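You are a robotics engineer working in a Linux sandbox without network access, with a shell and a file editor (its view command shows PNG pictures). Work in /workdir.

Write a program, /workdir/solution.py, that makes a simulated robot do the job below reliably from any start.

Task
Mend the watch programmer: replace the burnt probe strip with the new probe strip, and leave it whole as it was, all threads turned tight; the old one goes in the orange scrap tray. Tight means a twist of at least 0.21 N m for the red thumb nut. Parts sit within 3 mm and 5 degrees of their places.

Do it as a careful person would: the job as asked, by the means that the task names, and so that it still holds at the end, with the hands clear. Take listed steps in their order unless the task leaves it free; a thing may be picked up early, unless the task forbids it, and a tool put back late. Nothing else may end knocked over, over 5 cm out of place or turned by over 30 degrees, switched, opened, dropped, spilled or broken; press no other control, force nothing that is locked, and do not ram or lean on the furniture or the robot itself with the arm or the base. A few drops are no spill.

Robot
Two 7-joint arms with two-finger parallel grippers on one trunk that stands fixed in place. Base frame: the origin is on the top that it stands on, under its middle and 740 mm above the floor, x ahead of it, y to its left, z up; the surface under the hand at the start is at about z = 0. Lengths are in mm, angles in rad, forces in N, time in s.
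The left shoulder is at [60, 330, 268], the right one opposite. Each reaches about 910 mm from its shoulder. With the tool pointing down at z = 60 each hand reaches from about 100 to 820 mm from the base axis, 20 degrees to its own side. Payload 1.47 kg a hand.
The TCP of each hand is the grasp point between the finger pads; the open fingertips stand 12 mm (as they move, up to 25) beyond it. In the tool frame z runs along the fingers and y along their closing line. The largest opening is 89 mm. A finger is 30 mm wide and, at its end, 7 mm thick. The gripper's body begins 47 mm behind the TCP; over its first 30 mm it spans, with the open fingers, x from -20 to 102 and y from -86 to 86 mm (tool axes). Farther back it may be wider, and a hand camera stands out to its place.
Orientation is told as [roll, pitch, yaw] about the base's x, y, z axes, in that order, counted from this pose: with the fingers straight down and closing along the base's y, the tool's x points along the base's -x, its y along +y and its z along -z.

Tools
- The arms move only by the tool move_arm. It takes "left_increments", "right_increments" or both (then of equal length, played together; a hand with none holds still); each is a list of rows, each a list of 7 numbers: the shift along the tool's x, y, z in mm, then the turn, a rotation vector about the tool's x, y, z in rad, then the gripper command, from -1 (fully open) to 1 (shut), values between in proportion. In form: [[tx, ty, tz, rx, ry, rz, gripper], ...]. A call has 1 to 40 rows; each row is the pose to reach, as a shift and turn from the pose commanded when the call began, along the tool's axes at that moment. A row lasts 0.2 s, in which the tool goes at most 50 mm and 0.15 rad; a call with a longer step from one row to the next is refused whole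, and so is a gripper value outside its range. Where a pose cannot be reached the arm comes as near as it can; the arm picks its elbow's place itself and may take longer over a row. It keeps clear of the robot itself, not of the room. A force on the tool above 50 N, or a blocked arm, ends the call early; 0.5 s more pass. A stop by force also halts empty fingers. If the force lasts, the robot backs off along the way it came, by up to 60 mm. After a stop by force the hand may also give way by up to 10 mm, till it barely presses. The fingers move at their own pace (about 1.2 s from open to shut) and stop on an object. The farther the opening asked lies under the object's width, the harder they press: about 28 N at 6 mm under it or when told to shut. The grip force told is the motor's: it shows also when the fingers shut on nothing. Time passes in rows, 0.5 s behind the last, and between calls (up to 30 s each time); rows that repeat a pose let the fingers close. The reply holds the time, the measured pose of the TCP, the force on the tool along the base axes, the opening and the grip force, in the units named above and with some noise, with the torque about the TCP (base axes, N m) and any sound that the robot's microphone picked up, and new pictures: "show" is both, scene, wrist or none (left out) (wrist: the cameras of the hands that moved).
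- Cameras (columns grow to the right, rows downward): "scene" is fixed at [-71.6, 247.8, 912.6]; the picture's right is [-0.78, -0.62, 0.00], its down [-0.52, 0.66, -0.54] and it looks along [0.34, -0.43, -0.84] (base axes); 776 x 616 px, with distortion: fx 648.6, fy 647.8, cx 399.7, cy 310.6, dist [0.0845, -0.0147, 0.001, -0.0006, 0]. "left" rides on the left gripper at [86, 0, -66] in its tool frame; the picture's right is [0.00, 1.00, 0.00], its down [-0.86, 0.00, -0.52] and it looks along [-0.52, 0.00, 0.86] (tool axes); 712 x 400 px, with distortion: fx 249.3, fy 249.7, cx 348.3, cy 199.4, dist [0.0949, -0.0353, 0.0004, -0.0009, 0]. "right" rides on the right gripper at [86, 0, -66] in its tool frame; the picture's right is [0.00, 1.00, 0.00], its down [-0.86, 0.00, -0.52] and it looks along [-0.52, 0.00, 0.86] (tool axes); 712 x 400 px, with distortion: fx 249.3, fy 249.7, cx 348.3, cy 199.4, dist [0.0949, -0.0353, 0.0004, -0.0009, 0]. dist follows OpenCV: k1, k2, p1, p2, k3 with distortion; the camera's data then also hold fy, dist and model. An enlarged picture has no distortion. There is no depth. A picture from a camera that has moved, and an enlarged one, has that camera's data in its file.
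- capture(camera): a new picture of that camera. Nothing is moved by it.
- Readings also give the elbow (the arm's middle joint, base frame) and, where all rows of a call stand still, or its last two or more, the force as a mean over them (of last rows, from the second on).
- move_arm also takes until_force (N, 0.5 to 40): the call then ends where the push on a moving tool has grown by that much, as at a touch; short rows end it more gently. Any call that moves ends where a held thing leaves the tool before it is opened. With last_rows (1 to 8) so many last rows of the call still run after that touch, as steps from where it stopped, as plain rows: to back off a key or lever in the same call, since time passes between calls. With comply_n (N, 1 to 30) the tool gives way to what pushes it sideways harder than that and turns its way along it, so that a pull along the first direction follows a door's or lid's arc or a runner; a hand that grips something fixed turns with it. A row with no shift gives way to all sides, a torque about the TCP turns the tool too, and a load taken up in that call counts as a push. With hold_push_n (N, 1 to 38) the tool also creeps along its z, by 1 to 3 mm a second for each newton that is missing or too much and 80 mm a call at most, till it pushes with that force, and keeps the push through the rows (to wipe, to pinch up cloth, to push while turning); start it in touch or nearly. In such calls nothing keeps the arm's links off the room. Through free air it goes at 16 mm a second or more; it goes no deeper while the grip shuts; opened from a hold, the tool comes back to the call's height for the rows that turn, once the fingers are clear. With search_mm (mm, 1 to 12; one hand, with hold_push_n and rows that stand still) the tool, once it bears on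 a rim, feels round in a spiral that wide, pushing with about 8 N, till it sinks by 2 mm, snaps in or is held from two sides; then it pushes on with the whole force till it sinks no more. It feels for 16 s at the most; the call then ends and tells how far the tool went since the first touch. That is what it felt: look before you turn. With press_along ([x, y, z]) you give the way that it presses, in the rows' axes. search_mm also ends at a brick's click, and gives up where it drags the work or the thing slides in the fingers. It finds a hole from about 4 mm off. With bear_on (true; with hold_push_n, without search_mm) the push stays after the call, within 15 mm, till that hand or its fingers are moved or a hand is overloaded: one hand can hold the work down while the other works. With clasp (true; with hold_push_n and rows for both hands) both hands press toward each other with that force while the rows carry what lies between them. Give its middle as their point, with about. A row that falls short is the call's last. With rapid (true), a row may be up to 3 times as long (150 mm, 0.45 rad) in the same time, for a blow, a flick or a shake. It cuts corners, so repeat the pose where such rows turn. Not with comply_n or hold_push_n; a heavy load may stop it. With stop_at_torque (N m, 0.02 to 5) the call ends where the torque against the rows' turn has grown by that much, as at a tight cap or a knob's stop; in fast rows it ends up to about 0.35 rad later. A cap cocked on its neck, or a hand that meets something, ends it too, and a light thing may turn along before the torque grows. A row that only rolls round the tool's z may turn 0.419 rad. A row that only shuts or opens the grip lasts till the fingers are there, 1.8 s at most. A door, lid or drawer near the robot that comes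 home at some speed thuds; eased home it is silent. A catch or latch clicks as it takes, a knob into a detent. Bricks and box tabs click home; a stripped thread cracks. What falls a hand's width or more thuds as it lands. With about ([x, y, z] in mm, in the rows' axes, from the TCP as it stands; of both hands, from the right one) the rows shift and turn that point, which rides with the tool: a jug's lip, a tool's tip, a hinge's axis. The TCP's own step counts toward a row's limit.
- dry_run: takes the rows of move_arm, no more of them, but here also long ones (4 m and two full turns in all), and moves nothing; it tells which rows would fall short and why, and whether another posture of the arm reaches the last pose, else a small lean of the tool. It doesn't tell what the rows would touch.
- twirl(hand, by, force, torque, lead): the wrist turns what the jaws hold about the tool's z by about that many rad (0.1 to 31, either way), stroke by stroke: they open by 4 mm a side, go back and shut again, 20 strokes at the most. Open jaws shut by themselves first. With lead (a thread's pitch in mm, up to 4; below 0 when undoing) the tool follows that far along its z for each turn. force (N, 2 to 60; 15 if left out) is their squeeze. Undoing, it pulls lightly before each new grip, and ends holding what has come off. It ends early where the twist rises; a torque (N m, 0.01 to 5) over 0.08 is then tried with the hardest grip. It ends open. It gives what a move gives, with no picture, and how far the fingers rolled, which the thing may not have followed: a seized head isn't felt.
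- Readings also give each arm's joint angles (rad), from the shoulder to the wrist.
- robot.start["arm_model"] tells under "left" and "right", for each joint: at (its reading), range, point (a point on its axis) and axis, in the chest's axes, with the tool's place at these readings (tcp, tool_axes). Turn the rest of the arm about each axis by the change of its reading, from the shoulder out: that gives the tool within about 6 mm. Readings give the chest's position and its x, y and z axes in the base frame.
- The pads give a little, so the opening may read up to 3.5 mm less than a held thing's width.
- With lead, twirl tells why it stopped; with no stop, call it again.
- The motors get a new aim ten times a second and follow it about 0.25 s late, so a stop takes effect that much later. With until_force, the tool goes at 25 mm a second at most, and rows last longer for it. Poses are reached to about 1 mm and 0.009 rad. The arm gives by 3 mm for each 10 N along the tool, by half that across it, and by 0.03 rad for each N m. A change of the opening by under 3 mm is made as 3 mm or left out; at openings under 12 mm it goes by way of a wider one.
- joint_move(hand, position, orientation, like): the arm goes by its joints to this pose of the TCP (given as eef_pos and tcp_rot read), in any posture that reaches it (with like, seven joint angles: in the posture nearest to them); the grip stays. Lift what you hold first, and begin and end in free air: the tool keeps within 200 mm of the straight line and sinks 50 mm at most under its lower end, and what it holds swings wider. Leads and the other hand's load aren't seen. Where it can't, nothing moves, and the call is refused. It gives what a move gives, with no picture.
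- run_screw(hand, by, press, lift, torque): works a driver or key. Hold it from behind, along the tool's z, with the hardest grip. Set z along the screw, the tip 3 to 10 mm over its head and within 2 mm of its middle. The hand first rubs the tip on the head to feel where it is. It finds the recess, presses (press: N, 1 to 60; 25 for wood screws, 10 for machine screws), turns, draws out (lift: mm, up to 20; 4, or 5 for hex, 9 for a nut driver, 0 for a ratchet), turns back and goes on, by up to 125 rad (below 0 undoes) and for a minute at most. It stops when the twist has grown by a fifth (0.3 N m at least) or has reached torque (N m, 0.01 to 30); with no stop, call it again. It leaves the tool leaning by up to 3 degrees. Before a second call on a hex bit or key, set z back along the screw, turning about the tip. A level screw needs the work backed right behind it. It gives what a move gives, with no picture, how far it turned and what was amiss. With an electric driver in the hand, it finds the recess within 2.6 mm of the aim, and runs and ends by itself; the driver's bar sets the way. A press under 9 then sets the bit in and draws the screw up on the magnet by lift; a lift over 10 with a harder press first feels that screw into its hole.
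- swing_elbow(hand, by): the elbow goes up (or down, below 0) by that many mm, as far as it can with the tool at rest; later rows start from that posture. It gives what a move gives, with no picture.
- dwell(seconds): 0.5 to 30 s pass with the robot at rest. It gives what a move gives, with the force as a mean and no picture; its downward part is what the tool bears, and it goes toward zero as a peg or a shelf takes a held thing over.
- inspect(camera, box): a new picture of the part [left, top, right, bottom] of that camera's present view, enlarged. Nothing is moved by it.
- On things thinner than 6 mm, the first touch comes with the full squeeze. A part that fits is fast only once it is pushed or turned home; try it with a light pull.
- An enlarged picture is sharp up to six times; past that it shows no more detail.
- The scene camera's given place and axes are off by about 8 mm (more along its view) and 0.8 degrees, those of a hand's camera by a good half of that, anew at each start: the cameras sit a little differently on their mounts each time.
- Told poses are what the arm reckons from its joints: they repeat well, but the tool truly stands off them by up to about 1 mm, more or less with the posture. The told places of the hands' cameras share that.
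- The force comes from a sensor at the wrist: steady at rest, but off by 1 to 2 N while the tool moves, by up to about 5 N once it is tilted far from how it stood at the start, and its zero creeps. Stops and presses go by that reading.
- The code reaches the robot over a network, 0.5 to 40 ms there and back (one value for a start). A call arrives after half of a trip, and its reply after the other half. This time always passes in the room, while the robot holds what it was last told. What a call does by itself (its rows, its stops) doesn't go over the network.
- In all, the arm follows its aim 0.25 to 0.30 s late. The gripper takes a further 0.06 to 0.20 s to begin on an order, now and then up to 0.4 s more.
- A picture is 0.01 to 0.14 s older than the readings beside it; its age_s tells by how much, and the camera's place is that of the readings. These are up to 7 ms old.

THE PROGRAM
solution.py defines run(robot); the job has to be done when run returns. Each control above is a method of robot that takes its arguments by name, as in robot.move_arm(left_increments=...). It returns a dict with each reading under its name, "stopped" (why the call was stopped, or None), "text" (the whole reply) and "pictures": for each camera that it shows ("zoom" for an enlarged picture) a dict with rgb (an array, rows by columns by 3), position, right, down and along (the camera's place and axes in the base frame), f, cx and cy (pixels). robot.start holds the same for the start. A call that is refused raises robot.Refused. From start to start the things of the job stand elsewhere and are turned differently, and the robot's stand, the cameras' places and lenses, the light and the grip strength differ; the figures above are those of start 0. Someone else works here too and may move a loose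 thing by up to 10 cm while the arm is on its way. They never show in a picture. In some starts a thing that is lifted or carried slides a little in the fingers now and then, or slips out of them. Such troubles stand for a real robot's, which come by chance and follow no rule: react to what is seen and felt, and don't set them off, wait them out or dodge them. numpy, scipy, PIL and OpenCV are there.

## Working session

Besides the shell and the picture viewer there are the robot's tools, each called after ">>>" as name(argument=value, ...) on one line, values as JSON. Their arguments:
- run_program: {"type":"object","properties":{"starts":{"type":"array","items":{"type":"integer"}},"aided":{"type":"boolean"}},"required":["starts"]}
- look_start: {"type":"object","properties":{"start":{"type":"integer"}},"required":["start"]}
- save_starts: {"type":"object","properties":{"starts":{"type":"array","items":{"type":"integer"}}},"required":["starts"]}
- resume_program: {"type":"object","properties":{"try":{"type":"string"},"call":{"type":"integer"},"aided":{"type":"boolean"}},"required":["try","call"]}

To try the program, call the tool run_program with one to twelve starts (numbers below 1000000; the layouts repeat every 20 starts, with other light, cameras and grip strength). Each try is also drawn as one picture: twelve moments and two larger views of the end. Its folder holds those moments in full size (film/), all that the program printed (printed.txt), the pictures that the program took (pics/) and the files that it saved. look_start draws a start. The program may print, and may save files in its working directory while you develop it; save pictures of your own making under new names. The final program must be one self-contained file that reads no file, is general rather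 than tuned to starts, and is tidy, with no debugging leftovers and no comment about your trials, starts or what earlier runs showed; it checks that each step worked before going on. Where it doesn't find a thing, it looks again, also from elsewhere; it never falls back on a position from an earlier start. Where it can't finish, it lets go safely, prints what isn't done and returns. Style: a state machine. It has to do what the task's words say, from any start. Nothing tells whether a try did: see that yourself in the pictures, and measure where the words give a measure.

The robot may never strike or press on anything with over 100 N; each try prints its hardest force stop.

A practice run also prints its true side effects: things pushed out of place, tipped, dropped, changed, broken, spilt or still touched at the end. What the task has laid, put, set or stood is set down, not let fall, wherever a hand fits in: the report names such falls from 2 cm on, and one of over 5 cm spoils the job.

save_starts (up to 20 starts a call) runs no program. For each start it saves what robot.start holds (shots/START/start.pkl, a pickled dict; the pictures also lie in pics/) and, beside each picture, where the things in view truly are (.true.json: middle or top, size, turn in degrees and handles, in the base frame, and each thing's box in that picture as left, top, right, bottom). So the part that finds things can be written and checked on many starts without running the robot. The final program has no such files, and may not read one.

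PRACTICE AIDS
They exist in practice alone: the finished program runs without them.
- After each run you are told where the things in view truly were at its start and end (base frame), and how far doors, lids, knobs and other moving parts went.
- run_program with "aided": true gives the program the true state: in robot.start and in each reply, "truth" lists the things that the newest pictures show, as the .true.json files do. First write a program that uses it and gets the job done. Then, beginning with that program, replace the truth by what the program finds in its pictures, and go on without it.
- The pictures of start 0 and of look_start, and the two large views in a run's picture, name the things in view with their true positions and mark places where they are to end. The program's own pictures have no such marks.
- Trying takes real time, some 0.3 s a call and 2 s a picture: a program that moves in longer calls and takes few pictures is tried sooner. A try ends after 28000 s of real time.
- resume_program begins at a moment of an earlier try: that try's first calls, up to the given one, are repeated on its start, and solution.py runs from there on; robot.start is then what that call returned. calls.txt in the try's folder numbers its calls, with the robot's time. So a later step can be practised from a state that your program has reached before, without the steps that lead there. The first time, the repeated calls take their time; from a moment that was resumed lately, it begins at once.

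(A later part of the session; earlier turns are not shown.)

```bash
cd /workdir; cat src/40_colours.py src/45_parts.py src/47_seek.py
```

```text
# ---------------------------------------------------------------- finding things by their colour

TABLE_BROWN = np.array([112.0, 93.0, 78.0], np.float32)


def ramp(value, low, high):
    return np.clip((value - low) / (high - low), 0, 1)


def table_colour(view):
    """The commonest colour of the table in front of the robot."""
    points = np.stack(np.meshgrid(np.arange(100, 460, 8.0), np.arange(-420, 420, 8.0), [0.0]), -1).reshape(-1, 3)
    colours = view.sample(view.smooth, view.project(points[view.sees(points)])[None])[0]
    logs = np.log(colours[colours[:, 0] > colours[:, 2]] + 5)
    logs = logs[::len(logs) // 400 + 1]
    tones = np.column_stack([0.25 * logs[:, 1], logs[:, 0] - logs[:, 1], logs[:, 1] - logs[:, 2]])
    near = np.linalg.norm(tones[:, None] - tones, axis=2) < 0.07
    return np.exp(np.median(logs[near[near.sum(1).argmax()]], 0)) - 5


def balanced(view):
    """The picture's channels as if the table had its usual brown."""
    return np.moveaxis((view.smooth + 3) * (TABLE_BROWN + 3) / (view.camera.table + 3), 2, 0)


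def red(view):
    r, g, b = balanced(view)
    return ramp((r - np.maximum(g, b)) / r, 0.25, 0.4) * ramp((g - b) / r, 0.2, 0.13) * ramp(r, 40, 70)


def dark_red(view):
    """Red, in the shade too."""
    r, g, b = balanced(view)
    return ramp((r - np.maximum(g, b)) / r, 0.22, 0.36) * ramp((g - b) / r, 0.22, 0.15)


def brass(view):
    r, g, b = balanced(view)
    return ramp((g - b) / r, 0.2, 0.32) * ramp(g / r, 0.52, 0.6)


def orange(view):
    r, g, b = balanced(view)
    return ramp((r - b) / r, 0.42, 0.55) * ramp((g - b) / r, 0.12, 0.19) * ramp(r, 60, 100)


def green(view):
    r, g, b = balanced(view)
    return ramp((g - np.maximum(r, b)) / g, 0.0, 0.12) * ramp(g, 20, 35)


def brown(view):
    r, g, b = np.log(balanced(view) / (TABLE_BROWN[:, None, None] + 3))
    return ramp(np.hypot(r - g, g - b), 0.11, 0.06) * ramp(np.abs(g + 0.1), 0.7, 0.5)


def pale(view):
    r, g, b = balanced(view)
    washed_out = ramp(view.smooth.min(2), 240, 250)
    return np.maximum(ramp(g, 105, 135) * ramp(b / r, 0.72, 0.8), washed_out)


def not_brown(view):
    return 1 - brown(view)


class Chart:
    """A level grid over a part of the table, which pictures are laid onto."""

    def __init__(self, low=(0, -840), high=(800, 620), cell=4.0):
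        self.low, self.cell = np.array(low, float), cell
        self.points = np.stack(np.meshgrid(*(np.arange(a, b, cell) for a, b in zip(low, high)), [0.0],
                                           indexing="ij"), -1)[:, :, 0]

    @classmethod
    def around(cls, pose, reach, cell=3.0):
        return cls(pose[:2, 3] - reach, pose[:2, 3] + reach, cell)

    def paint(self, view, colour, level, blinds=()):
        """How much of the colour each cell has; NaN where the view doesn't see it."""
        points = self.points + level * UP
        amount = view.sample(colour(view).astype(np.float32), view.project(points))
        return np.where(view.sees(points, blinds), amount, np.nan)

    def at(self, image, points):
        cells = np.rint((points[..., :2] - self.low) / self.cell).astype(int)
        inside = np.all((cells >= 0) & (cells < image.shape[:2]), -1)
        cells[~inside] = 0
        values = image[cells[..., 0], cells[..., 1]]
        values[~inside] = 0
        return values

    def best(self, image, patches, rims, yaws):
        """The pose where the image is full in the patches and empty in the rims: boxes (x, y, length, width)."""
        reach = max(np.hypot(abs(x) + length / 2, abs(y) + width / 2) for x, y, length, width in rims)
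        steps = np.arange(-int(reach / self.cell), int(reach / self.cell) + 1) * self.cell
        grid = np.stack(np.meshgrid(steps, steps, [0.0], indexing="ij"), -1)[:, :, 0]
        found = []
        for yaw in yaws:
            local = apply(spin(z=-yaw), grid)
            inner, outer = (np.max([ramp(length / 2 - np.abs(local[..., 0] - x), -self.cell / 2, self.cell / 2)
                                    * ramp(width / 2 - np.abs(local[..., 1] - y), -self.cell / 2, self.cell / 2)
                                    for x, y, length, width in boxes], 0) for boxes in (patches, rims))
            outer = outer * (1 - inner)
            scores = cv2.filter2D(image.astype(np.float32), -1, inner / inner.sum() - outer / outer.sum(),
                                  borderType=cv2.BORDER_REPLICATE)
            cell = np.unravel_index(scores.argmax(), scores.shape)
            found.append((float(scores[cell]), flat(*self.points[cell], yaw)))
        return max(found, key=lambda pair: pair[0])


@dataclass
class Blot:
    """A thing from afar: patches of one colour, each of this size, at these places along it."""

    colour: object
    top: float
    length: float
    width: float
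    places: tuple = (0.0,)

    def find(self, views, chart, foot=0.0, blinds=()):
        """The best match in any of the views: a score up to 1, and the pose."""
        patches = [(x, 0, self.length, self.width) for x in self.places]
        rims = [(x, 0, self.length + 28, self.width + 28) for x in self.places]
        is_round = np.ptp(self.places) + self.length == self.width
        yaws = np.linspace(0, np.pi, 1 if is_round else 48, endpoint=False)
        images = [np.nan_to_num(chart.paint(view, self.colour, foot + self.top, blinds), nan=0.2) for view in views]
        score, pose = max((chart.best(image, patches, rims, yaws) for image in images), key=lambda pair: pair[0])
        return score, at_height(pose, foot)


NUT_PAIR = Blot(red, 100, 26, 26, (-STUD_X, STUD_X))
TRAY_BLOT = Blot(orange, 28, 256, 116)


def find_leaflet(views, device):
    """The leaflet behind the device, first by its foot edge, then by its outline: a score and the pose."""
    chart = Chart.around(device @ shift(y=200), 520, cell=5.0)
    images = np.array([chart.paint(view, lambda v: pale(v) - brown(v), 0) for view in views])
    image = np.nansum(images, 0) / np.maximum(np.isfinite(images).sum(0), 1)
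    image[apply(inverse(device), chart.points)[..., 1] < 0] = 0
    score, pose = chart.best(image / 2, [(0, 15, LEAFLET_WIDTH, 30)], [(0, 5, LEAFLET_WIDTH + 120, 50)],
                             heading(device) + np.linspace(-0.5, 0.5, 41))
    return score, vote(leaflet_shape(), pose, views, (16, 16, 0, 0, 0, 0.05), pitch=4)


# ---------------------------------------------------------------- the parts

GOOD_FIT, FAIR_FIT = 0.6, 0.52    # shares of a part's edges that have to show
KNOB_MIDDLE = 13.0


@dataclass(eq=False)
class Kind:
    """What a kind of part looks like and how it is held."""

    shape: Shape
    blot: Blot
    size: tuple          # length, width, height
    grip_height: float   # of the TCP above its foot
    grip_places: tuple   # of the TCP along it, toward the camera; the best one first
    symmetry: int        # how many ways round it fits
    entry: float         # how far above its seat it meets the studs or the brackets

    @property
    def opening(self):
        return self.size[1] + 22

    @property
    def squeeze(self):
        """The opening for a full grip; not narrower, so that empty fingers catch nothing else."""
        return self.size[1] - 8

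    def is_between(self, opening):
        """Whether fingers that have shut to this opening have the part."""
        return -4 < opening - self.size[1] < 2.5

    @property
    def box(self):
        length, width, height = self.size
        return np.array([-length / 2, -width / 2, 0]), np.array([length / 2, width / 2, height])

    @property
    def ends(self):
        return np.array([(end * (self.size[0] / 2 - 15), 0, 0) for end in (-1, 1)])

    @property
    def underside(self):
        length, width, _ = self.size
        return np.array([(x, y, 0) for x in np.linspace(-length / 2, length / 2, int(length / 20) + 2)
                         for y in (-width / 2, 0, width / 2)])

    def lie(self, lean):
        """The pose of a part that has tipped over by lean, in its stance: the frame in the middle of its lowest side."""
        if self is NUT:
            height = max(14 * np.sin(lean) + 6 * abs(np.cos(lean)), 8 * np.sin(lean) + KNOB_MIDDLE * np.cos(lean))
            return shift(z=height) @ spin(y=lean) @ shift(z=-KNOB_MIDDLE)
        return shift(z=self.size[1 if lean % np.pi else 2] / 2) @ spin(x=lean) @ shift(z=-self.size[2] / 2)


NUT = Kind(nut_shape(), Blot(red, 16, 26, 26), (30, 30, 19), 28.0, (0,), 7, 16.0)
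BAR = Kind(bar_shape(), Blot(not_brown, 14, 256, 26), (256, 24, 18), 30.0, (0, 12, -12), 2, 27.2)
PLATE = Kind(plate_shape(), Blot(not_brown, 8, 256, 54), (256, 54, 19), 22.5, (0, 8, -8), 1, 53.0)
STRIP = Kind(strip_shape(), Blot(green, 10, 190, 30), (190, 30, 20), 26.0, (0, 15, 30, 45, 60, -20, -40, -60), 2, 5.0)
BURNT_STRIP = replace(STRIP, shape=strip_shape(probes=False))


class Place(enum.Enum):
    SEAT = "on the programmer"
    TABLE = "on the table"
    TRAY = "in the scrap tray"


@dataclass(eq=False)
class Part:
    name: str
    kind: Kind
    seat: np.ndarray         # in the programmer's frame
    place: Place = None      # None while it is in none of them
    pose: np.ndarray = None  # its stance, if it has tipped over
    lean: float = 0.0        # how far it has tipped over
    twist: float = 0.0       # what a nut has been turned up to


@dataclass
class Step:
    part: Part
    place: Place
    twist: float = 0.0       # to turn a seated nut up to
    slack: float = 0.0       # the angle to turn it back by after that

    @property
    def done(self):
        return self.part.place is self.place and self.part.twist >= self.twist

    def __str__(self):
        return f"{self.part.name} " + (f"turned up to {self.twist} N m" if self.twist else self.place.value)


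def fit(kind, guess, views, spans, freedom):
    """The pose of a part near the guess by its edges, and the share of them that fits."""
    phases = np.linspace(-1, 1, 6, endpoint=False) * np.pi / 7 if kind is NUT else [0]
    fits = [refine(kind.shape, vote(kind.shape, guess @ spin(z=phase), views, spans), views, freedom)
            for phase in phases]
    return max(fits, key=lambda pair: pair[1])


def calibrate(views, guess, camera):
    """Find a camera's error from its views of the whole programmer. Gives that one's pose and the share that fits."""
    shape = whole_shape()
    seeds = []
    for view in views:
        rough = vote(shape, guess, [view], (27, 27, 21, 0, 0, 0.05), pitch=3)
        rough = vote(shape, rough, [view], (6, 6, 6, 0, 0, 0.025))
        seeds.append(refine(shape, rough, [view], (5, 5, 5, 0.015, 0.015, 0.02)))
    best = max(share for _, share in seeds)
    good = [k for k, (_, share) in enumerate(seeds) if share >= 0.85 * best]
    pose, _ = refine(shape, guess, [views[k] for k in good], (20, 20, 0, 0, 0, 0.05), (1, 1, 0.6), camera,
                     [seeds[k][0] for k in good])
    return refine(shape, pose, views, (3, 3, 0, 0, 0, 0.02), (1.5, 1, 0.6, 0.4, 0.4), camera)


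# ---------------------------------------------------------------- finding a part that has fallen

class Volume:
    """The space above a piece of the table, as a chart on many levels, but for what known boxes fill."""

    CELL, RISE = 2.0, 4.0

    def __init__(self, centre, views, known, reach=230):
        self.chart = Chart.around(centre, reach, self.CELL)
        self.levels = np.arange(4, 140, self.RISE)
        self.points = self.chart.points[:, :, None] + self.levels[:, None] * UP
        self.views, self.known = views, known

    def is_open(self, points):
        inside = [(apply(inverse(pose), points), np.subtract(low, margin), np.add(high, margin))
                  for pose, low, high, margin in self.known]
        return ~np.any([np.all((local > low) & (local < high), -1) for local, low, high in inside], 0)

    def agreed(self, picture_of, measure=lambda chart: chart):
        """The mean over the views of a measure on their charts. It is strongest on the level that a thing is on."""
        total, count = 0, 0
        for view in self.views:
            picture, clear = picture_of(view).astype(np.float32), view.clear()
            pixels = view.project(self.points)
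            seen = np.dstack([view.sample(clear, pixels[:, :, k]) > 0.99 for k in range(len(self.levels))])
            charts = np.dstack([measure(view.sample(picture, pixels[:, :, k])) for k in range(len(self.levels))])
            total, count = total + charts * seen, count + seen
        return total * self.is_open(self.points) / np.maximum(count, 2)

    def bars(self, edges, length, width, count):
        """The best places for two parallel edges so long and so far apart: poses midway between them."""
        piece, stride, pad = 32, 8, 14
        steps = np.arange(len(edges)) * self.CELL - len(edges) * self.CELL / 2
        grid = np.stack(np.meshgrid(steps, steps, [0.0], indexing="ij"), -1)[:, :, 0]
        middles = np.arange(piece - length, length - piece + 8, 2 * piece) / 2
        half, found = round(width / 2 / self.CELL), []
        for yaw in np.arange(0, np.pi, 0.03):
            turned = flat(*self.chart.points.mean((0, 1)), yaw)
            along = -(self.chart.at(edges, apply(turned, grid)) * np.exp(-2j * yaw).astype(edges.dtype)).real
            pieces = ndimage.uniform_filter1d(along, int(piece / self.CELL), axis=0)[::int(stride / self.CELL)]
            left, right = np.roll(pieces, half, 1), np.roll(pieces, -half, 1)
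            pairs = np.pad(np.minimum(left, right) + (left + right) / 2, ((pad, pad), (0, 0), (pad, pad)))
            for slope in np.linspace(-0.45, 0.45, 19):
                starts = pad + np.rint(np.outer(middles, (np.cos(slope) / stride, np.sin(slope) / self.RISE))).astype(int)
                scores = sum(pairs[i:i + len(pieces), :, k:k + len(self.levels)] for i, k in starts)
                i, j, k = np.unravel_index(scores.argmax(), scores.shape)
                found.append((scores[i, j, k], turned @ shift(steps[0] + i * stride, steps[j], self.levels[k]) @ spin(y=-slope)))
        poses = []
        for _, pose in sorted(found, key=lambda pair: -pair[0]):
            if all(np.abs(apply(inverse(other) @ pose, [(-60, 0, 0), (60, 0, 0)])[:, 1:]).max() > 8 for other in poses):
                poses.append(pose)
        return poses[:count]


def edge_field(chart):
    """A chart's steps in colour as complex numbers: up to 1 in size, at twice the angle of their direction."""
    gx, gy = np.gradient(chart, axis=(0, 1))
    doubled = ((gx + 1j * gy) ** 2).sum(2)
    return ndimage.gaussian_filter(doubled / (np.abs(doubled) + 60), 0.7).astype(np.complex64)


def seek_long(kind, volume, hint):
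    """The ways that a long part may lie in the volume: the evidence for each, its stance and its lean."""
    edges, views = volume.agreed(lambda view: view.smooth, edge_field), volume.views
    low, high = kind.shape.solids[0]
    _, width, thickness = high - low
    guesses = [(hint, 0)]
    for leans, across, deep in (((0, np.pi), width, thickness), ((-np.pi / 2, np.pi / 2), thickness, width)):
        for face, lean in itertools.product(volume.bars(edges, kind.size[0], across, 3), leans):
            pose = face @ shift(z=-deep / 2) @ spin(x=lean) @ shift(*-(low + high) / 2)
            pose = vote(kind.shape, pose, views, (24, 3, 4.5, 0, 0.03, 0.02))
            guesses.append((vote(kind.shape, pose, views, (3, 3, 4.5, 0.5, 0, 0)), lean))
    for guess, lean in guesses:
        pose, share = fit(kind, guess, views, (3, 3, 3, 0, 0, 0), (4, 3, 3, 0.1, 0.03, 0.03))
        points = sum(Scan(view, kind.shape, pose, 1).count for view in views)
        if share > FAIR_FIT and points > 150:
            yield points * (share - 0.4), pose @ inverse(kind.lie(lean)), lean


def sketch_nut(view, pose, half):
    """Where a nut shows its red knob and the brass face of its hub, in a patch about the knob's middle."""
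    angles = np.arange(16) * np.pi / 8
    ring = np.column_stack([np.cos(angles), np.sin(angles), 0 * angles])
    corner = view.project(apply(pose, KNOB_MIDDLE * UP)) - half
    from_above = [(13.8, (6.5, 19), (1, 0)), (4, (19,), (0, 0))]
    from_below = [(13.8, (6.5, 19), (1, 0)), (8, (0, 6.5), (0, 0)), (8, (0,), (0, 1)), (3.5, (0,), (0, 0))]
    patch = np.zeros((2 * half + 1, 2 * half + 1, 2), np.uint8)
    for radius, levels, colour in from_above if (inverse(pose) @ view.pose)[2, 3] > 0 else from_below:
        outline = view.project(apply(pose, np.vstack([radius * ring + z * UP for z in levels]))) - corner
        cv2.fillConvexPoly(patch, cv2.convexHull(np.rint(16 * outline).astype(np.int32)), colour, cv2.LINE_8, 4)
    return np.moveaxis(patch, 2, 0).astype(np.float32)


def seek_nut(volume):
    """How the nut at the reddest place of the volume lies, if there is one: the evidence, its stance and its lean."""
    redness = ndimage.gaussian_filter(volume.agreed(red), 7 / np.array([volume.CELL, volume.CELL, volume.RISE]))
    spot = volume.points[np.unravel_index(redness.argmax(), redness.shape)]
    places = spot + 1.5 * (np.indices((13, 13, 13)).reshape(3, -1).T - 6)
    half, looks, found, is_open = 32, [], [], volume.is_open(places)
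    for view in volume.views:
        middle, clear = view.project(spot), view.clear()
        if 0 < view.sample(clear, middle[None, None]).item():
            patches = [cv2.getRectSubPix((2 * colour(view).astype(np.float32) - 1) * clear, (4 * half + 1,) * 2, middle.tolist())
                       for colour in (dark_red, brass)]
            looks.append((view, patches, view.project(places) - middle + half))
    for lean in np.linspace(0, np.pi, 17) if len(looks) > 1 else ():
        for yaw in np.linspace(0, 2 * np.pi, int(32 * np.sin(lean)) + 1, endpoint=False):
            pose, area = flat(*spot, yaw) @ spin(y=lean) @ shift(z=-KNOB_MIDDLE), 0
            for view, patches, pixels in looks:
                matches = sum(weight * cv2.matchTemplate(patch, mask, cv2.TM_CCORR)
                              for weight, patch, mask in zip((1, 1.5), patches, sketch_nut(view, pose, half)))
                pixel_size = np.linalg.norm(view.pose[:3, 3] - spot) / view.focal[0]
                area = area + view.sample(matches, pixels[None])[0] * is_open * pixel_size ** 2 / len(looks)
            found.append((area.max(), flat(*places[area.argmax()] - apply(NUT.lie(lean), KNOB_MIDDLE * UP), yaw), lean))
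    area, stance, lean = max(found, key=lambda way: way[0], default=(0, None, 0))
    if area > 250:
        if lean < 0.5:
            pose, share = fit(NUT, stance, volume.views, (4.5, 4.5, 6, 0, 0, 0), (3, 3, 3, 0.1, 0.1, 0.1))
            stance, lean = pose if share > GOOD_FIT else stance, 0
        yield area, stance, lean
```

```bash
cd /workdir; cat src/50_arm.py src/55_wrench.py src/60_planning.py
```

```text
# ---------------------------------------------------------------- arms

def line(start, end, step=45.0, angle=0.14):
    """Poses from start to end, evenly spaced."""
    way = inverse(start) @ end
    six = np.r_[way[:3, 3], rotvec(way[:3, :3])]
    count = int(np.ceil(max(np.linalg.norm(six[:3]) / step, np.linalg.norm(six[3:]) / angle, 1e-6)))
    return [start @ nudge(six * (k + 1) / count) for k in range(count)]


def finger_length(opening):
    """How far the fingertips stand beyond the TCP."""
    return np.interp(opening, (30, 40, 55, 70, 89), (25, 24.2, 21.7, 18.5, 12))


class Arm:
    """One arm with its gripper and camera. pose is where it is, aim where it was told to be."""

    ROWS = 40
    GIVE = 0.35     # mm for each N along the tool

    def __init__(self, robot, side):
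        model = robot.start["arm_model"][side]
        self.robot, self.side = robot, side
        self.base = np.add(model["point"][0], robot.start["chest position"])[:2]
        self.mirror = np.sign(model["axis"][0][2])
        self.camera = Camera()
        self.opening = WIDE_OPEN
        self.beyond = []    # poses that it fell short of
        self.read(robot.start)
        self.aim = self.pose
        first = View(robot.start["pictures"][side], self.camera)
        self.mount = inverse(self.pose) @ first.told

    def read(self, reply):
        def reading(name):
            return np.array(reply[f"{self.side}_{name}"], float)

        self.pose = frame(reading("eef_pos"), Rotation.from_euler("xyz", reading("tcp_rot")).as_matrix() @ TOOL_AT_ZERO)
        self.force = reading("mean force" if f"{self.side}_mean force" in reply else "wrist_force")
        self.torque = reading("ft_torque")
        self.width = float(reading("grip_width"))

    def bearing(self, poses):
        """The direction from the arm's base to these poses."""
        return np.arctan2(poses[..., 1, 3] - self.base[1], poses[..., 0, 3] - self.base[0])

    def roll(self, poses):
        """The turn of the last joint at these poses: zero with the camera facing away from the base."""
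        return wrap(np.arctan2(poses[..., 1, 0], poses[..., 0, 0]) - self.bearing(poses))

    def rows(self, poses, openings):
        rows, last = [], np.zeros(3)
        for pose, opening in zip(poses, openings):
            way = inverse(self.aim) @ pose
            vector = rotvec(way[:3, :3])
            longer = vector * (1 - 2 * np.pi / max(np.linalg.norm(vector), 1e-9))
            last = min(vector, longer, key=lambda choice: np.linalg.norm(choice - last))
            rows.append(np.round([*way[:3, 3], *last, 1 - 2 * opening / WIDE_OPEN], 5).tolist())
        return {f"{self.side}_increments": rows}

    def follow(self, poses, openings=None, **stops):
        """Go through the poses, one a row. Tells whether one of the stops ended the move."""
        openings = openings or [self.opening] * len(poses)
        for first in range(0, len(poses), self.ROWS):
            batch = slice(first, first + self.ROWS)
            reply = self.robot.move_arm(**self.rows(poses[batch], openings[batch]), **stops)
            self.read(reply)
            self.aim, self.opening = poses[batch][-1], openings[batch][-1]
            stopped, short = reply["stopped"], "out of reach" in reply["text"]
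            if stopped or (short and np.abs(self.aim - self.pose).max() > 3):
                self.aim = self.pose
                if not stopped:
                    self.beyond.append(poses[-1])
                    raise OutOfReach(f"the {self.side} arm falls short")
                if "left the tool" in stopped:
                    raise Slipped(f"it slipped out of the {self.side} hand")
                if not stops:
                    raise Setback(stopped)
                return True
        return False

    def venture(self, poses):
        """Go through the poses; where the arm falls short, come back the same way."""
        trail = [self.aim] + poses
        try:
            self.follow(poses)
        except OutOfReach:
            last = int(np.argmin([np.linalg.norm((pose - self.pose)[:3] * (150, 150, 150, 1)) for pose in trail]))
            self.follow(line(self.aim, trail[last]) + trail[last::-1])
            raise

    def glide(self, goal, step=45.0, rest=0, **stops):
        return self.follow(line(self.aim, goal, step) + [goal] * rest, **stops)

    def settle(self, goal):
        """Go to a pose in free air, and take out what the arm falls short of it."""
        self.glide(goal, step=20, rest=1)
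        for _ in range(2):
            miss = inverse(goal) @ self.pose
            if np.abs(miss[:2, 3]).max() < 0.35 and np.abs(rotvec(miss[:3, :3])).max() < 0.003:
                break
            self.aim = self.pose
            self.glide(goal, rest=1)

    def sink(self, level, step, force):
        """Go straight down to a level, past what only rubs, till something bears the tool up."""
        before = self.pose[2, 3]
        while before > level + 1 and self.glide(at_height(self.aim, level), step, until_force=force):
            if self.pose[2, 3] > before - 1:
                return
            before = self.pose[2, 3]

    def feel_in(self, push, reach):
        """Bear down and feel round in a spiral till the held thing sinks in."""
        if not self.follow([self.aim] * 3, hold_push_n=push, search_mm=reach):
            self.aim = raised(self.pose, -self.GIVE * push)

    def feel_play(self, start, reach):
        """Lean the held thing to four sides against what it sits in. Gives the pose in the middle of its play."""
        middle = start
        for way in (shift(x=reach), shift(y=reach)):
            ends = []
            for side in (way, inverse(way)):
                self.glide(middle @ side, step=reach, rest=1)
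                ends.append(inverse(middle) @ self.pose)
            middle = middle @ flat(*np.mean(ends, 0)[:2, 3], 0, np.mean([heading(end) for end in ends]))
        return middle

    def grip(self, opening):
        self.follow([self.aim], [opening])

    def jump(self, goal):
        """Go by the joints, into the posture with the elbow straight above the arm."""
        like = [self.mirror * self.bearing(goal), 0, 0, 2.0, 0, 1.2, -self.mirror * self.roll(goal)]
        orientation = Rotation.from_matrix(goal[:3, :3] @ TOOL_AT_ZERO).as_euler("xyz")
        reply = self.robot.joint_move(hand=self.side, position=goal[:3, 3].tolist(),
                                      orientation=orientation.tolist(), like=[float(angle) for angle in like])
        self.read(reply)
        self.aim = self.pose if reply["stopped"] else goal
        if reply["stopped"]:
            raise Setback(reply["stopped"])

    def try_out(self, poses):
        """Make sure, without moving, that the arm can go through these poses."""
        if "fall short" in self.robot.dry_run(**self.rows(poses, [self.opening] * len(poses)))["text"]:
            self.beyond.append(poses[-1])
            raise OutOfReach(f"the {self.side} arm would fall short")

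    def fingers(self):
        """The fingers as blinds for the hand's camera."""
        inner, tip = self.width / 2, finger_length(self.width) + 2
        boxes = [((-15, inner - 1, -60), (15, inner + 16, tip)), ((-13, inner + 10, -70), (13, inner + 32, tip - 42))]
        return [(pose, *box) for pose in (self.pose, self.pose @ spin(z=np.pi)) for box in boxes]

    def look(self):
        """A view from the hand's camera, with its place reckoned from the TCP's."""
        view = View(self.robot.capture(camera=self.side)["pictures"][self.side], self.camera, self.fingers())
        self.pose = frame(self.pose[:3, 3], view.told[:3, :3] @ self.mount[:3, :3].T)
        view.told = self.pose @ self.mount
        return view


# ---------------------------------------------------------------- threads

LEAD = 1.25 / (2 * np.pi)    # mm for each rad
THREAD_LENGTH = 7.4          # from where a nut catches down to its seat
STROKE = 2 * np.pi * 4 / 7   # a whole number of the nut's lobes
UNDO, DO_UP = 1, -1
SEATED = 0.12                # N m


class Wrench:
    """A hand that has a thumb nut on its stud. Turns count anticlockwise from above."""

    def __init__(self, arm, nut, seat_height, middle):
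        self.arm = arm
        self.axis = nut[:2, 3].copy()
        self.seat_height = seat_height
        self.rise = nut[2, 3] - seat_height
        self.middle = middle     # of the rolls that the strokes use

    def turn(self, angle, step=0.4, **stops):
        """Turn the nut along its thread. Tells whether one of the stops ended that."""
        arm, start = self.arm, self.arm.aim
        count = int(np.ceil(abs(angle) / step))
        spoke = start[:3, 3] - np.r_[self.axis, 0]
        stopped = arm.follow([frame(apply(flat(*self.axis, LEAD * part, part), spoke), start[:3, :3]) @ spin(z=-part)
                              for part in angle * np.arange(1, count + 1) / count], **stops)
        self.rise += LEAD * (arm.roll(arm.aim) - arm.roll(start))
        self.axis += 0.05 * np.clip(arm.force[:2], -15, 15)
        return stopped

    def regrip(self, sense):
        """Let go, roll back to where a stroke in this sense begins, and take hold again."""
        arm = self.arm
        centred = downward(*self.axis, self.seat_height + self.rise + NUT.grip_height, heading(arm.aim))
        angle = self.middle - sense * STROKE / 2 - arm.roll(centred)
        rolls = [centred @ spin(z=-part) for part in np.linspace(0, angle, int(abs(angle) / 0.4) + 2)]
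        poses = [arm.aim, *rolls, rolls[-1]]
        arm.follow(poses, [NUT.size[1] + 12] * (len(poses) - 1) + [NUT.squeeze])
        if not NUT.is_between(arm.width):
            raise Slipped("the nut is no longer between the fingers")

    def is_fast(self):
        """Pull lightly at the nut, to feel whether its thread holds it."""
        arm, rest, level = self.arm, self.arm.aim, self.arm.pose[2, 3]
        arm.follow([at_height(rest, level + 1.5)] + [at_height(rest, level + 3)] * 3)
        fast = arm.pose[2, 3] < level + 1.0
        arm.follow([rest])
        return fast

    def run_off(self):
        """Undo the nut till its thread no longer holds it."""
        self.turn(UNDO * 0.4, step=0.1)
        self.turn(UNDO * (STROKE - 0.4))
        while self.rise < THREAD_LENGTH or self.is_fast():
            if self.rise > 2 * THREAD_LENGTH:
                raise Setback("the nut doesn't come off its thread")
            self.regrip(UNDO)
            self.turn(UNDO * STROKE)

    def catch(self):
        """With the nut resting on the start of the thread, press lightly and turn till it holds."""
        arm = self.arm
        for push in (4, 7, 10):
            self.rise = THREAD_LENGTH
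            arm.follow([at_height(arm.aim, arm.pose[2, 3] - arm.GIVE * push)] * 2)
            if self.turn(DO_UP * STROKE, step=0.3, stop_at_torque=0.3):
                raise Setback("the nut binds on the start of its thread")
            if self.is_fast():
                return
            self.turn(UNDO * STROKE)
        raise Setback("the nut doesn't catch its thread")

    def run_on(self):
        """Run the nut down to just above its seat; any farther, a nut on its own would tip the bar up."""
        while self.rise > LEAD * STROKE + 0.2:
            self.regrip(DO_UP)
            self.turn(DO_UP * STROKE)

    def seat(self):
        """Run the nut down till it bears."""
        for _ in range(5):
            if self.turn(DO_UP * STROKE, step=0.1, stop_at_torque=SEATED):
                return
            self.regrip(DO_UP)
        raise Setback("the nut doesn't come to bear")

    def tighten(self, twist):
        """Turn on in small steps till the wrist steadily reads this twist. Gives what it reads."""
        readings = [0.0, 0.0]
        self.regrip(DO_UP)
        for _ in range(int(STROKE / 0.05)):
            self.turn(DO_UP * 0.05)
            readings.append(self.arm.torque[2])
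            if np.median(readings[-3:]) >= twist:
                break
        return float(np.median(readings[-3:]))


# ---------------------------------------------------------------- room to move in

CARRY_FLOOR = 24.0
MARGIN = 9.0
PITCH_RANGE = (-0.25, 1.15)    # of a hand at the table
BASE_BOX = (-140, -55, 0), (140, 55, 35)
WRIST = 250.0    # behind the TCP


def hand_balls(opening):
    """The hand as balls (x, y, z, radius) in the tool's frame."""
    half, tip = opening / 2, finger_length(opening)
    one_side = [(-7, half + 4, tip - 6, 6), (7, half + 4, tip - 6, 6), (0, half + 9, tip - 26, 16),
                (0, half + 16, -30, 22), (0, half + 18, -66, 24), (0, 35, -100, 42)]
    middle = [(84, 0, -68, 24), (55, 0, -95, 28), (0, 0, -70, 24), (0, 0, -150, 52), (0, 0, -210, 70), (0, 0, -270, 90)]
    return np.array(one_side + [(x, -y, z, r) for x, y, z, r in one_side] + middle, float)


def pitched(angle):
    """A tool pose that has a small part on the table between its pads, pitched by the angle with the camera rising."""
    height = 2 + 25 * np.cos(angle) + 15 * abs(np.sin(angle))
    return shift(-16 * np.sin(angle), 0, height) @ spin(x=np.pi) @ spin(y=angle)


def load_balls(kind, held):
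    points = apply(held, kind.underside)
    return np.column_stack([points, np.zeros(len(points))])


def clearance(poses, balls, obstacles):
    """For each pose, the least gap between the balls and the obstacles (pose, low, high, rounding)."""
    centres = (poses[:, :3, :3] @ balls[:, :3].T + poses[:, :3, 3:]).transpose(1, 0, 2).astype(np.float32)
    gaps = np.full(centres.shape[1:], np.inf, np.float32)
    for pose, low, high, rounding in obstacles:
        back = inverse(pose @ shift(*np.add(low, high) / 2)).astype(np.float32)
        local = np.tensordot(back[:3, :3], centres, 1) + back[:3, 3, None, None]
        outside = np.maximum(np.abs(local) - np.subtract(high, low).astype(np.float32)[:, None, None] / 2, 0)
        gaps = np.minimum(gaps, np.sqrt((outside ** 2).sum(0)) - rounding)
    return (gaps - balls[:, 3]).min(1)


def lowest_free(poses, floor, balls, obstacles):
    """How far each pose has to be raised, from floor on, for the balls to clear the obstacles; infinite if in vain."""
    need = np.full(len(poses), np.inf)
    for z in np.r_[np.arange(floor, floor + 130, 6.0), np.arange(floor + 130, 420, 20.0)]:
        left = np.flatnonzero(np.isinf(need))
        if len(left):
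            need[left[clearance(raised(poses[left], z), balls, obstacles) > MARGIN]] = z
    return need


def nearest_reach(z):
    """How near to its own base a hand gets with its fingers down."""
    return np.interp(z, (25, 60, 120), (185, 172, 155))


class Room:
    """What stands on the table, and which poses and ways are good for the arms."""

    def __init__(self, arms, parts):
        self.arms, self.parts = arms, parts
        self.device = self.tray = self.leaflet = None
        self.chart = Chart()
        self.bare = self.inland = None
        self.walls = []
        self.taken = []      # boxes on the table, each with the only part that may still be put there

    def place_under(self, pose):
        for place, centre, half in ((Place.SEAT, self.device, (139, 54)), (Place.TRAY, self.tray, (130, 60))):
            if np.all(np.abs((inverse(centre) @ pose)[:2, 3]) < half):
                return place
        return Place.TABLE

    def map_table(self, views):
        """Note how far each cell is from anything that isn't bare table, and from the table's outline."""
        bare = np.any([self.chart.paint(view, brown, 0) > 0.5 for view in views], 0)
        bare = ndimage.binary_opening(ndimage.binary_closing(bare, border_value=1), iterations=3)
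        labels, _ = ndimage.label(bare)
        table = labels == np.bincount(labels[bare]).argmax()
        outline = cv2.fillConvexPoly(np.zeros(bare.shape, np.uint8),
                                     cv2.convexHull(cv2.findNonZero(table.astype(np.uint8))), 1)
        self.bare, self.inland = (ndimage.distance_transform_edt(mask) * self.chart.cell for mask in (table, outline))
        (_, right, _), (back, _, _) = np.percentile(self.chart.points[table], (0.2, 99.8), axis=0)
        self.walls = [(frame(), low, np.add(low, 4000), 0)
                      for low in ((back, -2000, -2000), (-2000, right - 4000, -2000))]

    def fixtures(self):
        """The leaflet, the camera stand, the arms' columns and the walls behind and to the right of the table."""
        half = LEAFLET_WIDTH / 2 + 6
        boxes = [(self.leaflet @ spin(x=LEAFLET_LEAN), (-half, 0, -170), (half, LEAFLET_SLOPE + 10, 0), 5),
                 (frame(), (0, 0, 0), (0, 0, 700), 48), (frame(), (0, 0, 150), (0, 0, 200), 70)]
        for arm in self.arms:
            boxes += [(shift(*arm.base), (0, 0, 0), (0, 0, 300), 48), (shift(*arm.base), (0, 0, 270), (0, 0, 300), 85)]
        return boxes + self.walls

    def things(self, but=None, at=None):
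        """The low things, but for one part and for what makes up the place that the hand is at."""
        boxes = [(part.pose, *part.kind.box, 0) for part in self.parts
                 if part is not but and part.pose is not None and (part.place is not at or at in (None, Place.TABLE))]
        if at is not Place.SEAT:
            boxes += [(self.device, *BASE_BOX, 0), (self.device, (-160, -9, 0), (160, 9, 9), 0)]
            boxes += [(self.device, (x - 9, -9, 0), (x + 9, 9, STUD_TOP), 0) for x in (-STUD_X, STUD_X)]
        if at is not Place.TRAY:
            return boxes + [(self.tray, (-130, -60, 0), (130, 60, 34), 0)]
        rims = [((-130, 57, 0), (130, 60, 34)), ((127, -60, 0), (130, 60, 34))]
        return boxes + [(self.tray @ spin(z=side), *rim, 0) for side in (0, np.pi) for rim in rims]

    def blinds(self, but=None, at=None):
        return [box[:3] for box in self.fixtures()[:1] + self.walls + self.things(but, at)]

    def known(self, but):
        """The boxes that a search for a part passes over, each with a margin."""
        others = [(part.pose, *part.kind.box, 3) for part in self.parts if part is not but]
        return others + self.walls + [(self.device, *BASE_BOX, 3), (*self.fixtures()[0][:3], 15)]

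    def likelihood(self, kind, stance, lean):
        """How well a way to lie agrees with what is under the part."""
        feet = apply(stance, kind.underside)
        on_base = np.all(np.abs(apply(inverse(self.device), feet)[:, :2]) < (134, 50), 1)
        gap = (feet[:, 2] - 35 * on_base).min()
        return (0.8 if lean else 1.0) * (0.3 if gap < -4 else 0.6 if gap > 6 and not on_base.any() else 1.0)

    def strain(self, arm, poses, opening, obstacles):
        """How awkward each pose is for the arm; infinite where it is out of reach or the hand has no room."""
        places = (poses @ shift(z=-WRIST))[:, :2, 3]
        other = next(each for each in self.arms if each is not arm)
        reach, roll = np.linalg.norm(places - arm.base, axis=1), np.abs(arm.roll(poses))
        from_other, from_stand = np.linalg.norm(places - other.base, axis=1), np.linalg.norm(places, axis=1)
        gap = clearance(poses, hand_balls(opening), obstacles)
        cost = (4 * ramp(reach, 260, 150) ** 2 + 3 * ramp(reach, 480, 700) ** 2 + 2 * ramp(roll, 1.5, 2.7) ** 2
                + 4 * ramp(from_other, 290, 160) ** 2 + 3 * ramp(from_stand, 190, 110) ** 2 + 3 * ramp(gap, 25, 0) ** 2)
        for pose in arm.beyond:
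            cost += 6 * ((np.linalg.norm(poses[:, :3, 3] - pose[:3, 3], axis=1) < 60) & (poses[:, :2, 1] @ pose[:2, 1] > 0.8))
        possible = ((reach > nearest_reach(poses[:, 2, 3])) & (reach < 700) & (roll < 2.7)
                    & (places[:, 0] > 60) & (from_other > 160) & (from_stand > 110) & (gap > 1))
        return np.where(possible, cost, np.inf)

    def route(self, arm, start, goal, balls, but=None):
        """The lowest and shortest way from start to goal: what it costs, and its waypoints. None if there is none."""
        rolls, chord = (arm.roll(start), arm.roll(goal)), (goal - start)[:2, 3]
        shares = np.linspace(0, 1, int(max(apart(start, goal) / 22, abs(rolls[1] - rolls[0]) / 0.14)) + 2)
        ways = []
        for bulge, delay in itertools.product((0, -0.2, 0.2, -0.45, 0.45), (1.0, 2.5, 0.4)):
            spokes = (start[:2, 3] - arm.base + np.outer(shares, chord)
                      + np.outer(bulge * np.sin(np.pi * shares), (-chord[1], chord[0])))
            reach = np.linalg.norm(spokes, axis=1)
            least, most = (np.interp(shares, (0, 0.3, 0.7, 1), (reach[0], limit, limit, reach[-1])) for limit in (210, 600))
            spokes *= (np.clip(reach, least, most) / reach)[:, None]
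            azimuths = np.arctan2(spokes[:, 1], spokes[:, 0]) + rolls[0] + (rolls[1] - rolls[0]) * shares ** delay
            ways.append([downward(*place, 0, azimuth) for place, azimuth in zip(arm.base + spokes, azimuths)])
        ways, depth = np.array(ways), (balls[:, 2] + balls[:, 3]).max()
        floor = np.interp(shares, (0, 1), (start[2, 3], goal[2, 3])) if but is None else goal[2, 3] * (shares == 1)
        need = lowest_free(ways.reshape(-1, 4, 4), CARRY_FLOOR + depth, balls, self.fixtures() + self.things(but))
        need = ndimage.maximum_filter1d(need.reshape(len(ways), -1), 3, axis=1)
        need = np.maximum(need, np.maximum(floor, min(start[2, 3], goal[2, 3])))
        ways[:, :, 2, 3] = np.minimum(np.maximum.accumulate(need, 1), np.maximum.accumulate(need[:, ::-1], 1)[:, ::-1])
        ways = ways[np.isfinite(need).all(1)]
        if not len(ways):
            return None
        strides = np.linalg.norm(np.diff(ways[:, :, :3, 3], axis=1), axis=2) + 150 * np.linalg.norm(np.diff(ways[:, :, :2, 0], axis=1), axis=2) / 2
        costs = (strides * (ways[:, 1:, 2, 3] - depth + 30)).sum(1) / 20000
        return costs.min(), [*ways[costs.argmin()], goal]

    def parking(self, arm, part, held, start):
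        """Poses of the part on bare table with room round it, and what each costs from the tool's start."""
        places = self.chart.points[::4, ::4].reshape(-1, 3)
        places = places[(self.chart.at(self.bare, places) > 30) & (self.chart.at(self.inland, places) > 90)
                        & (np.linalg.norm(places - start[:3, 3], axis=1) < 480)]
        poses = np.repeat([spin(z=heading(self.device) + yaw) for yaw in np.arange(16) * np.pi / 8], len(places), 0)
        poses[:, :3, 3] = np.tile(places, (16, 1))
        load = load_balls(part.kind, frame())
        feet = np.einsum("nij,mj->nmi", poses[:, :3, :3], load[:, :3]) + poses[:, None, :3, 3]
        poses = poses[self.chart.at(self.bare, feet).min(1) > 14]
        obstacles = self.fixtures() + self.things(part) + [box for owner, box in self.taken if owner is not part]
        elbow_room = clearance(poses, load, obstacles)
        poses, elbow_room = poses[elbow_room > 26], elbow_room[elbow_room > 26]
        tools = poses @ inverse(held)
        way = np.linalg.norm(tools[:, :2, 3] - start[:2, 3], axis=1) + 80 * np.abs(arm.roll(tools) - arm.roll(start))
        behind = apply(inverse(self.leaflet), poses[:, :3, 3])[:, 1]
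        cost = self.strain(arm, tools, part.kind.opening, obstacles) + ramp(elbow_room, 50, 25) + 3 * ramp(behind, -60, 60)
        if part.kind is NUT and part.lean:
            cost += self.strain(arm, poses @ pitched(PITCH_RANGE[0]), NUT.opening, obstacles) + np.abs(arm.roll(poses))
        return poses, cost + way / 250
```

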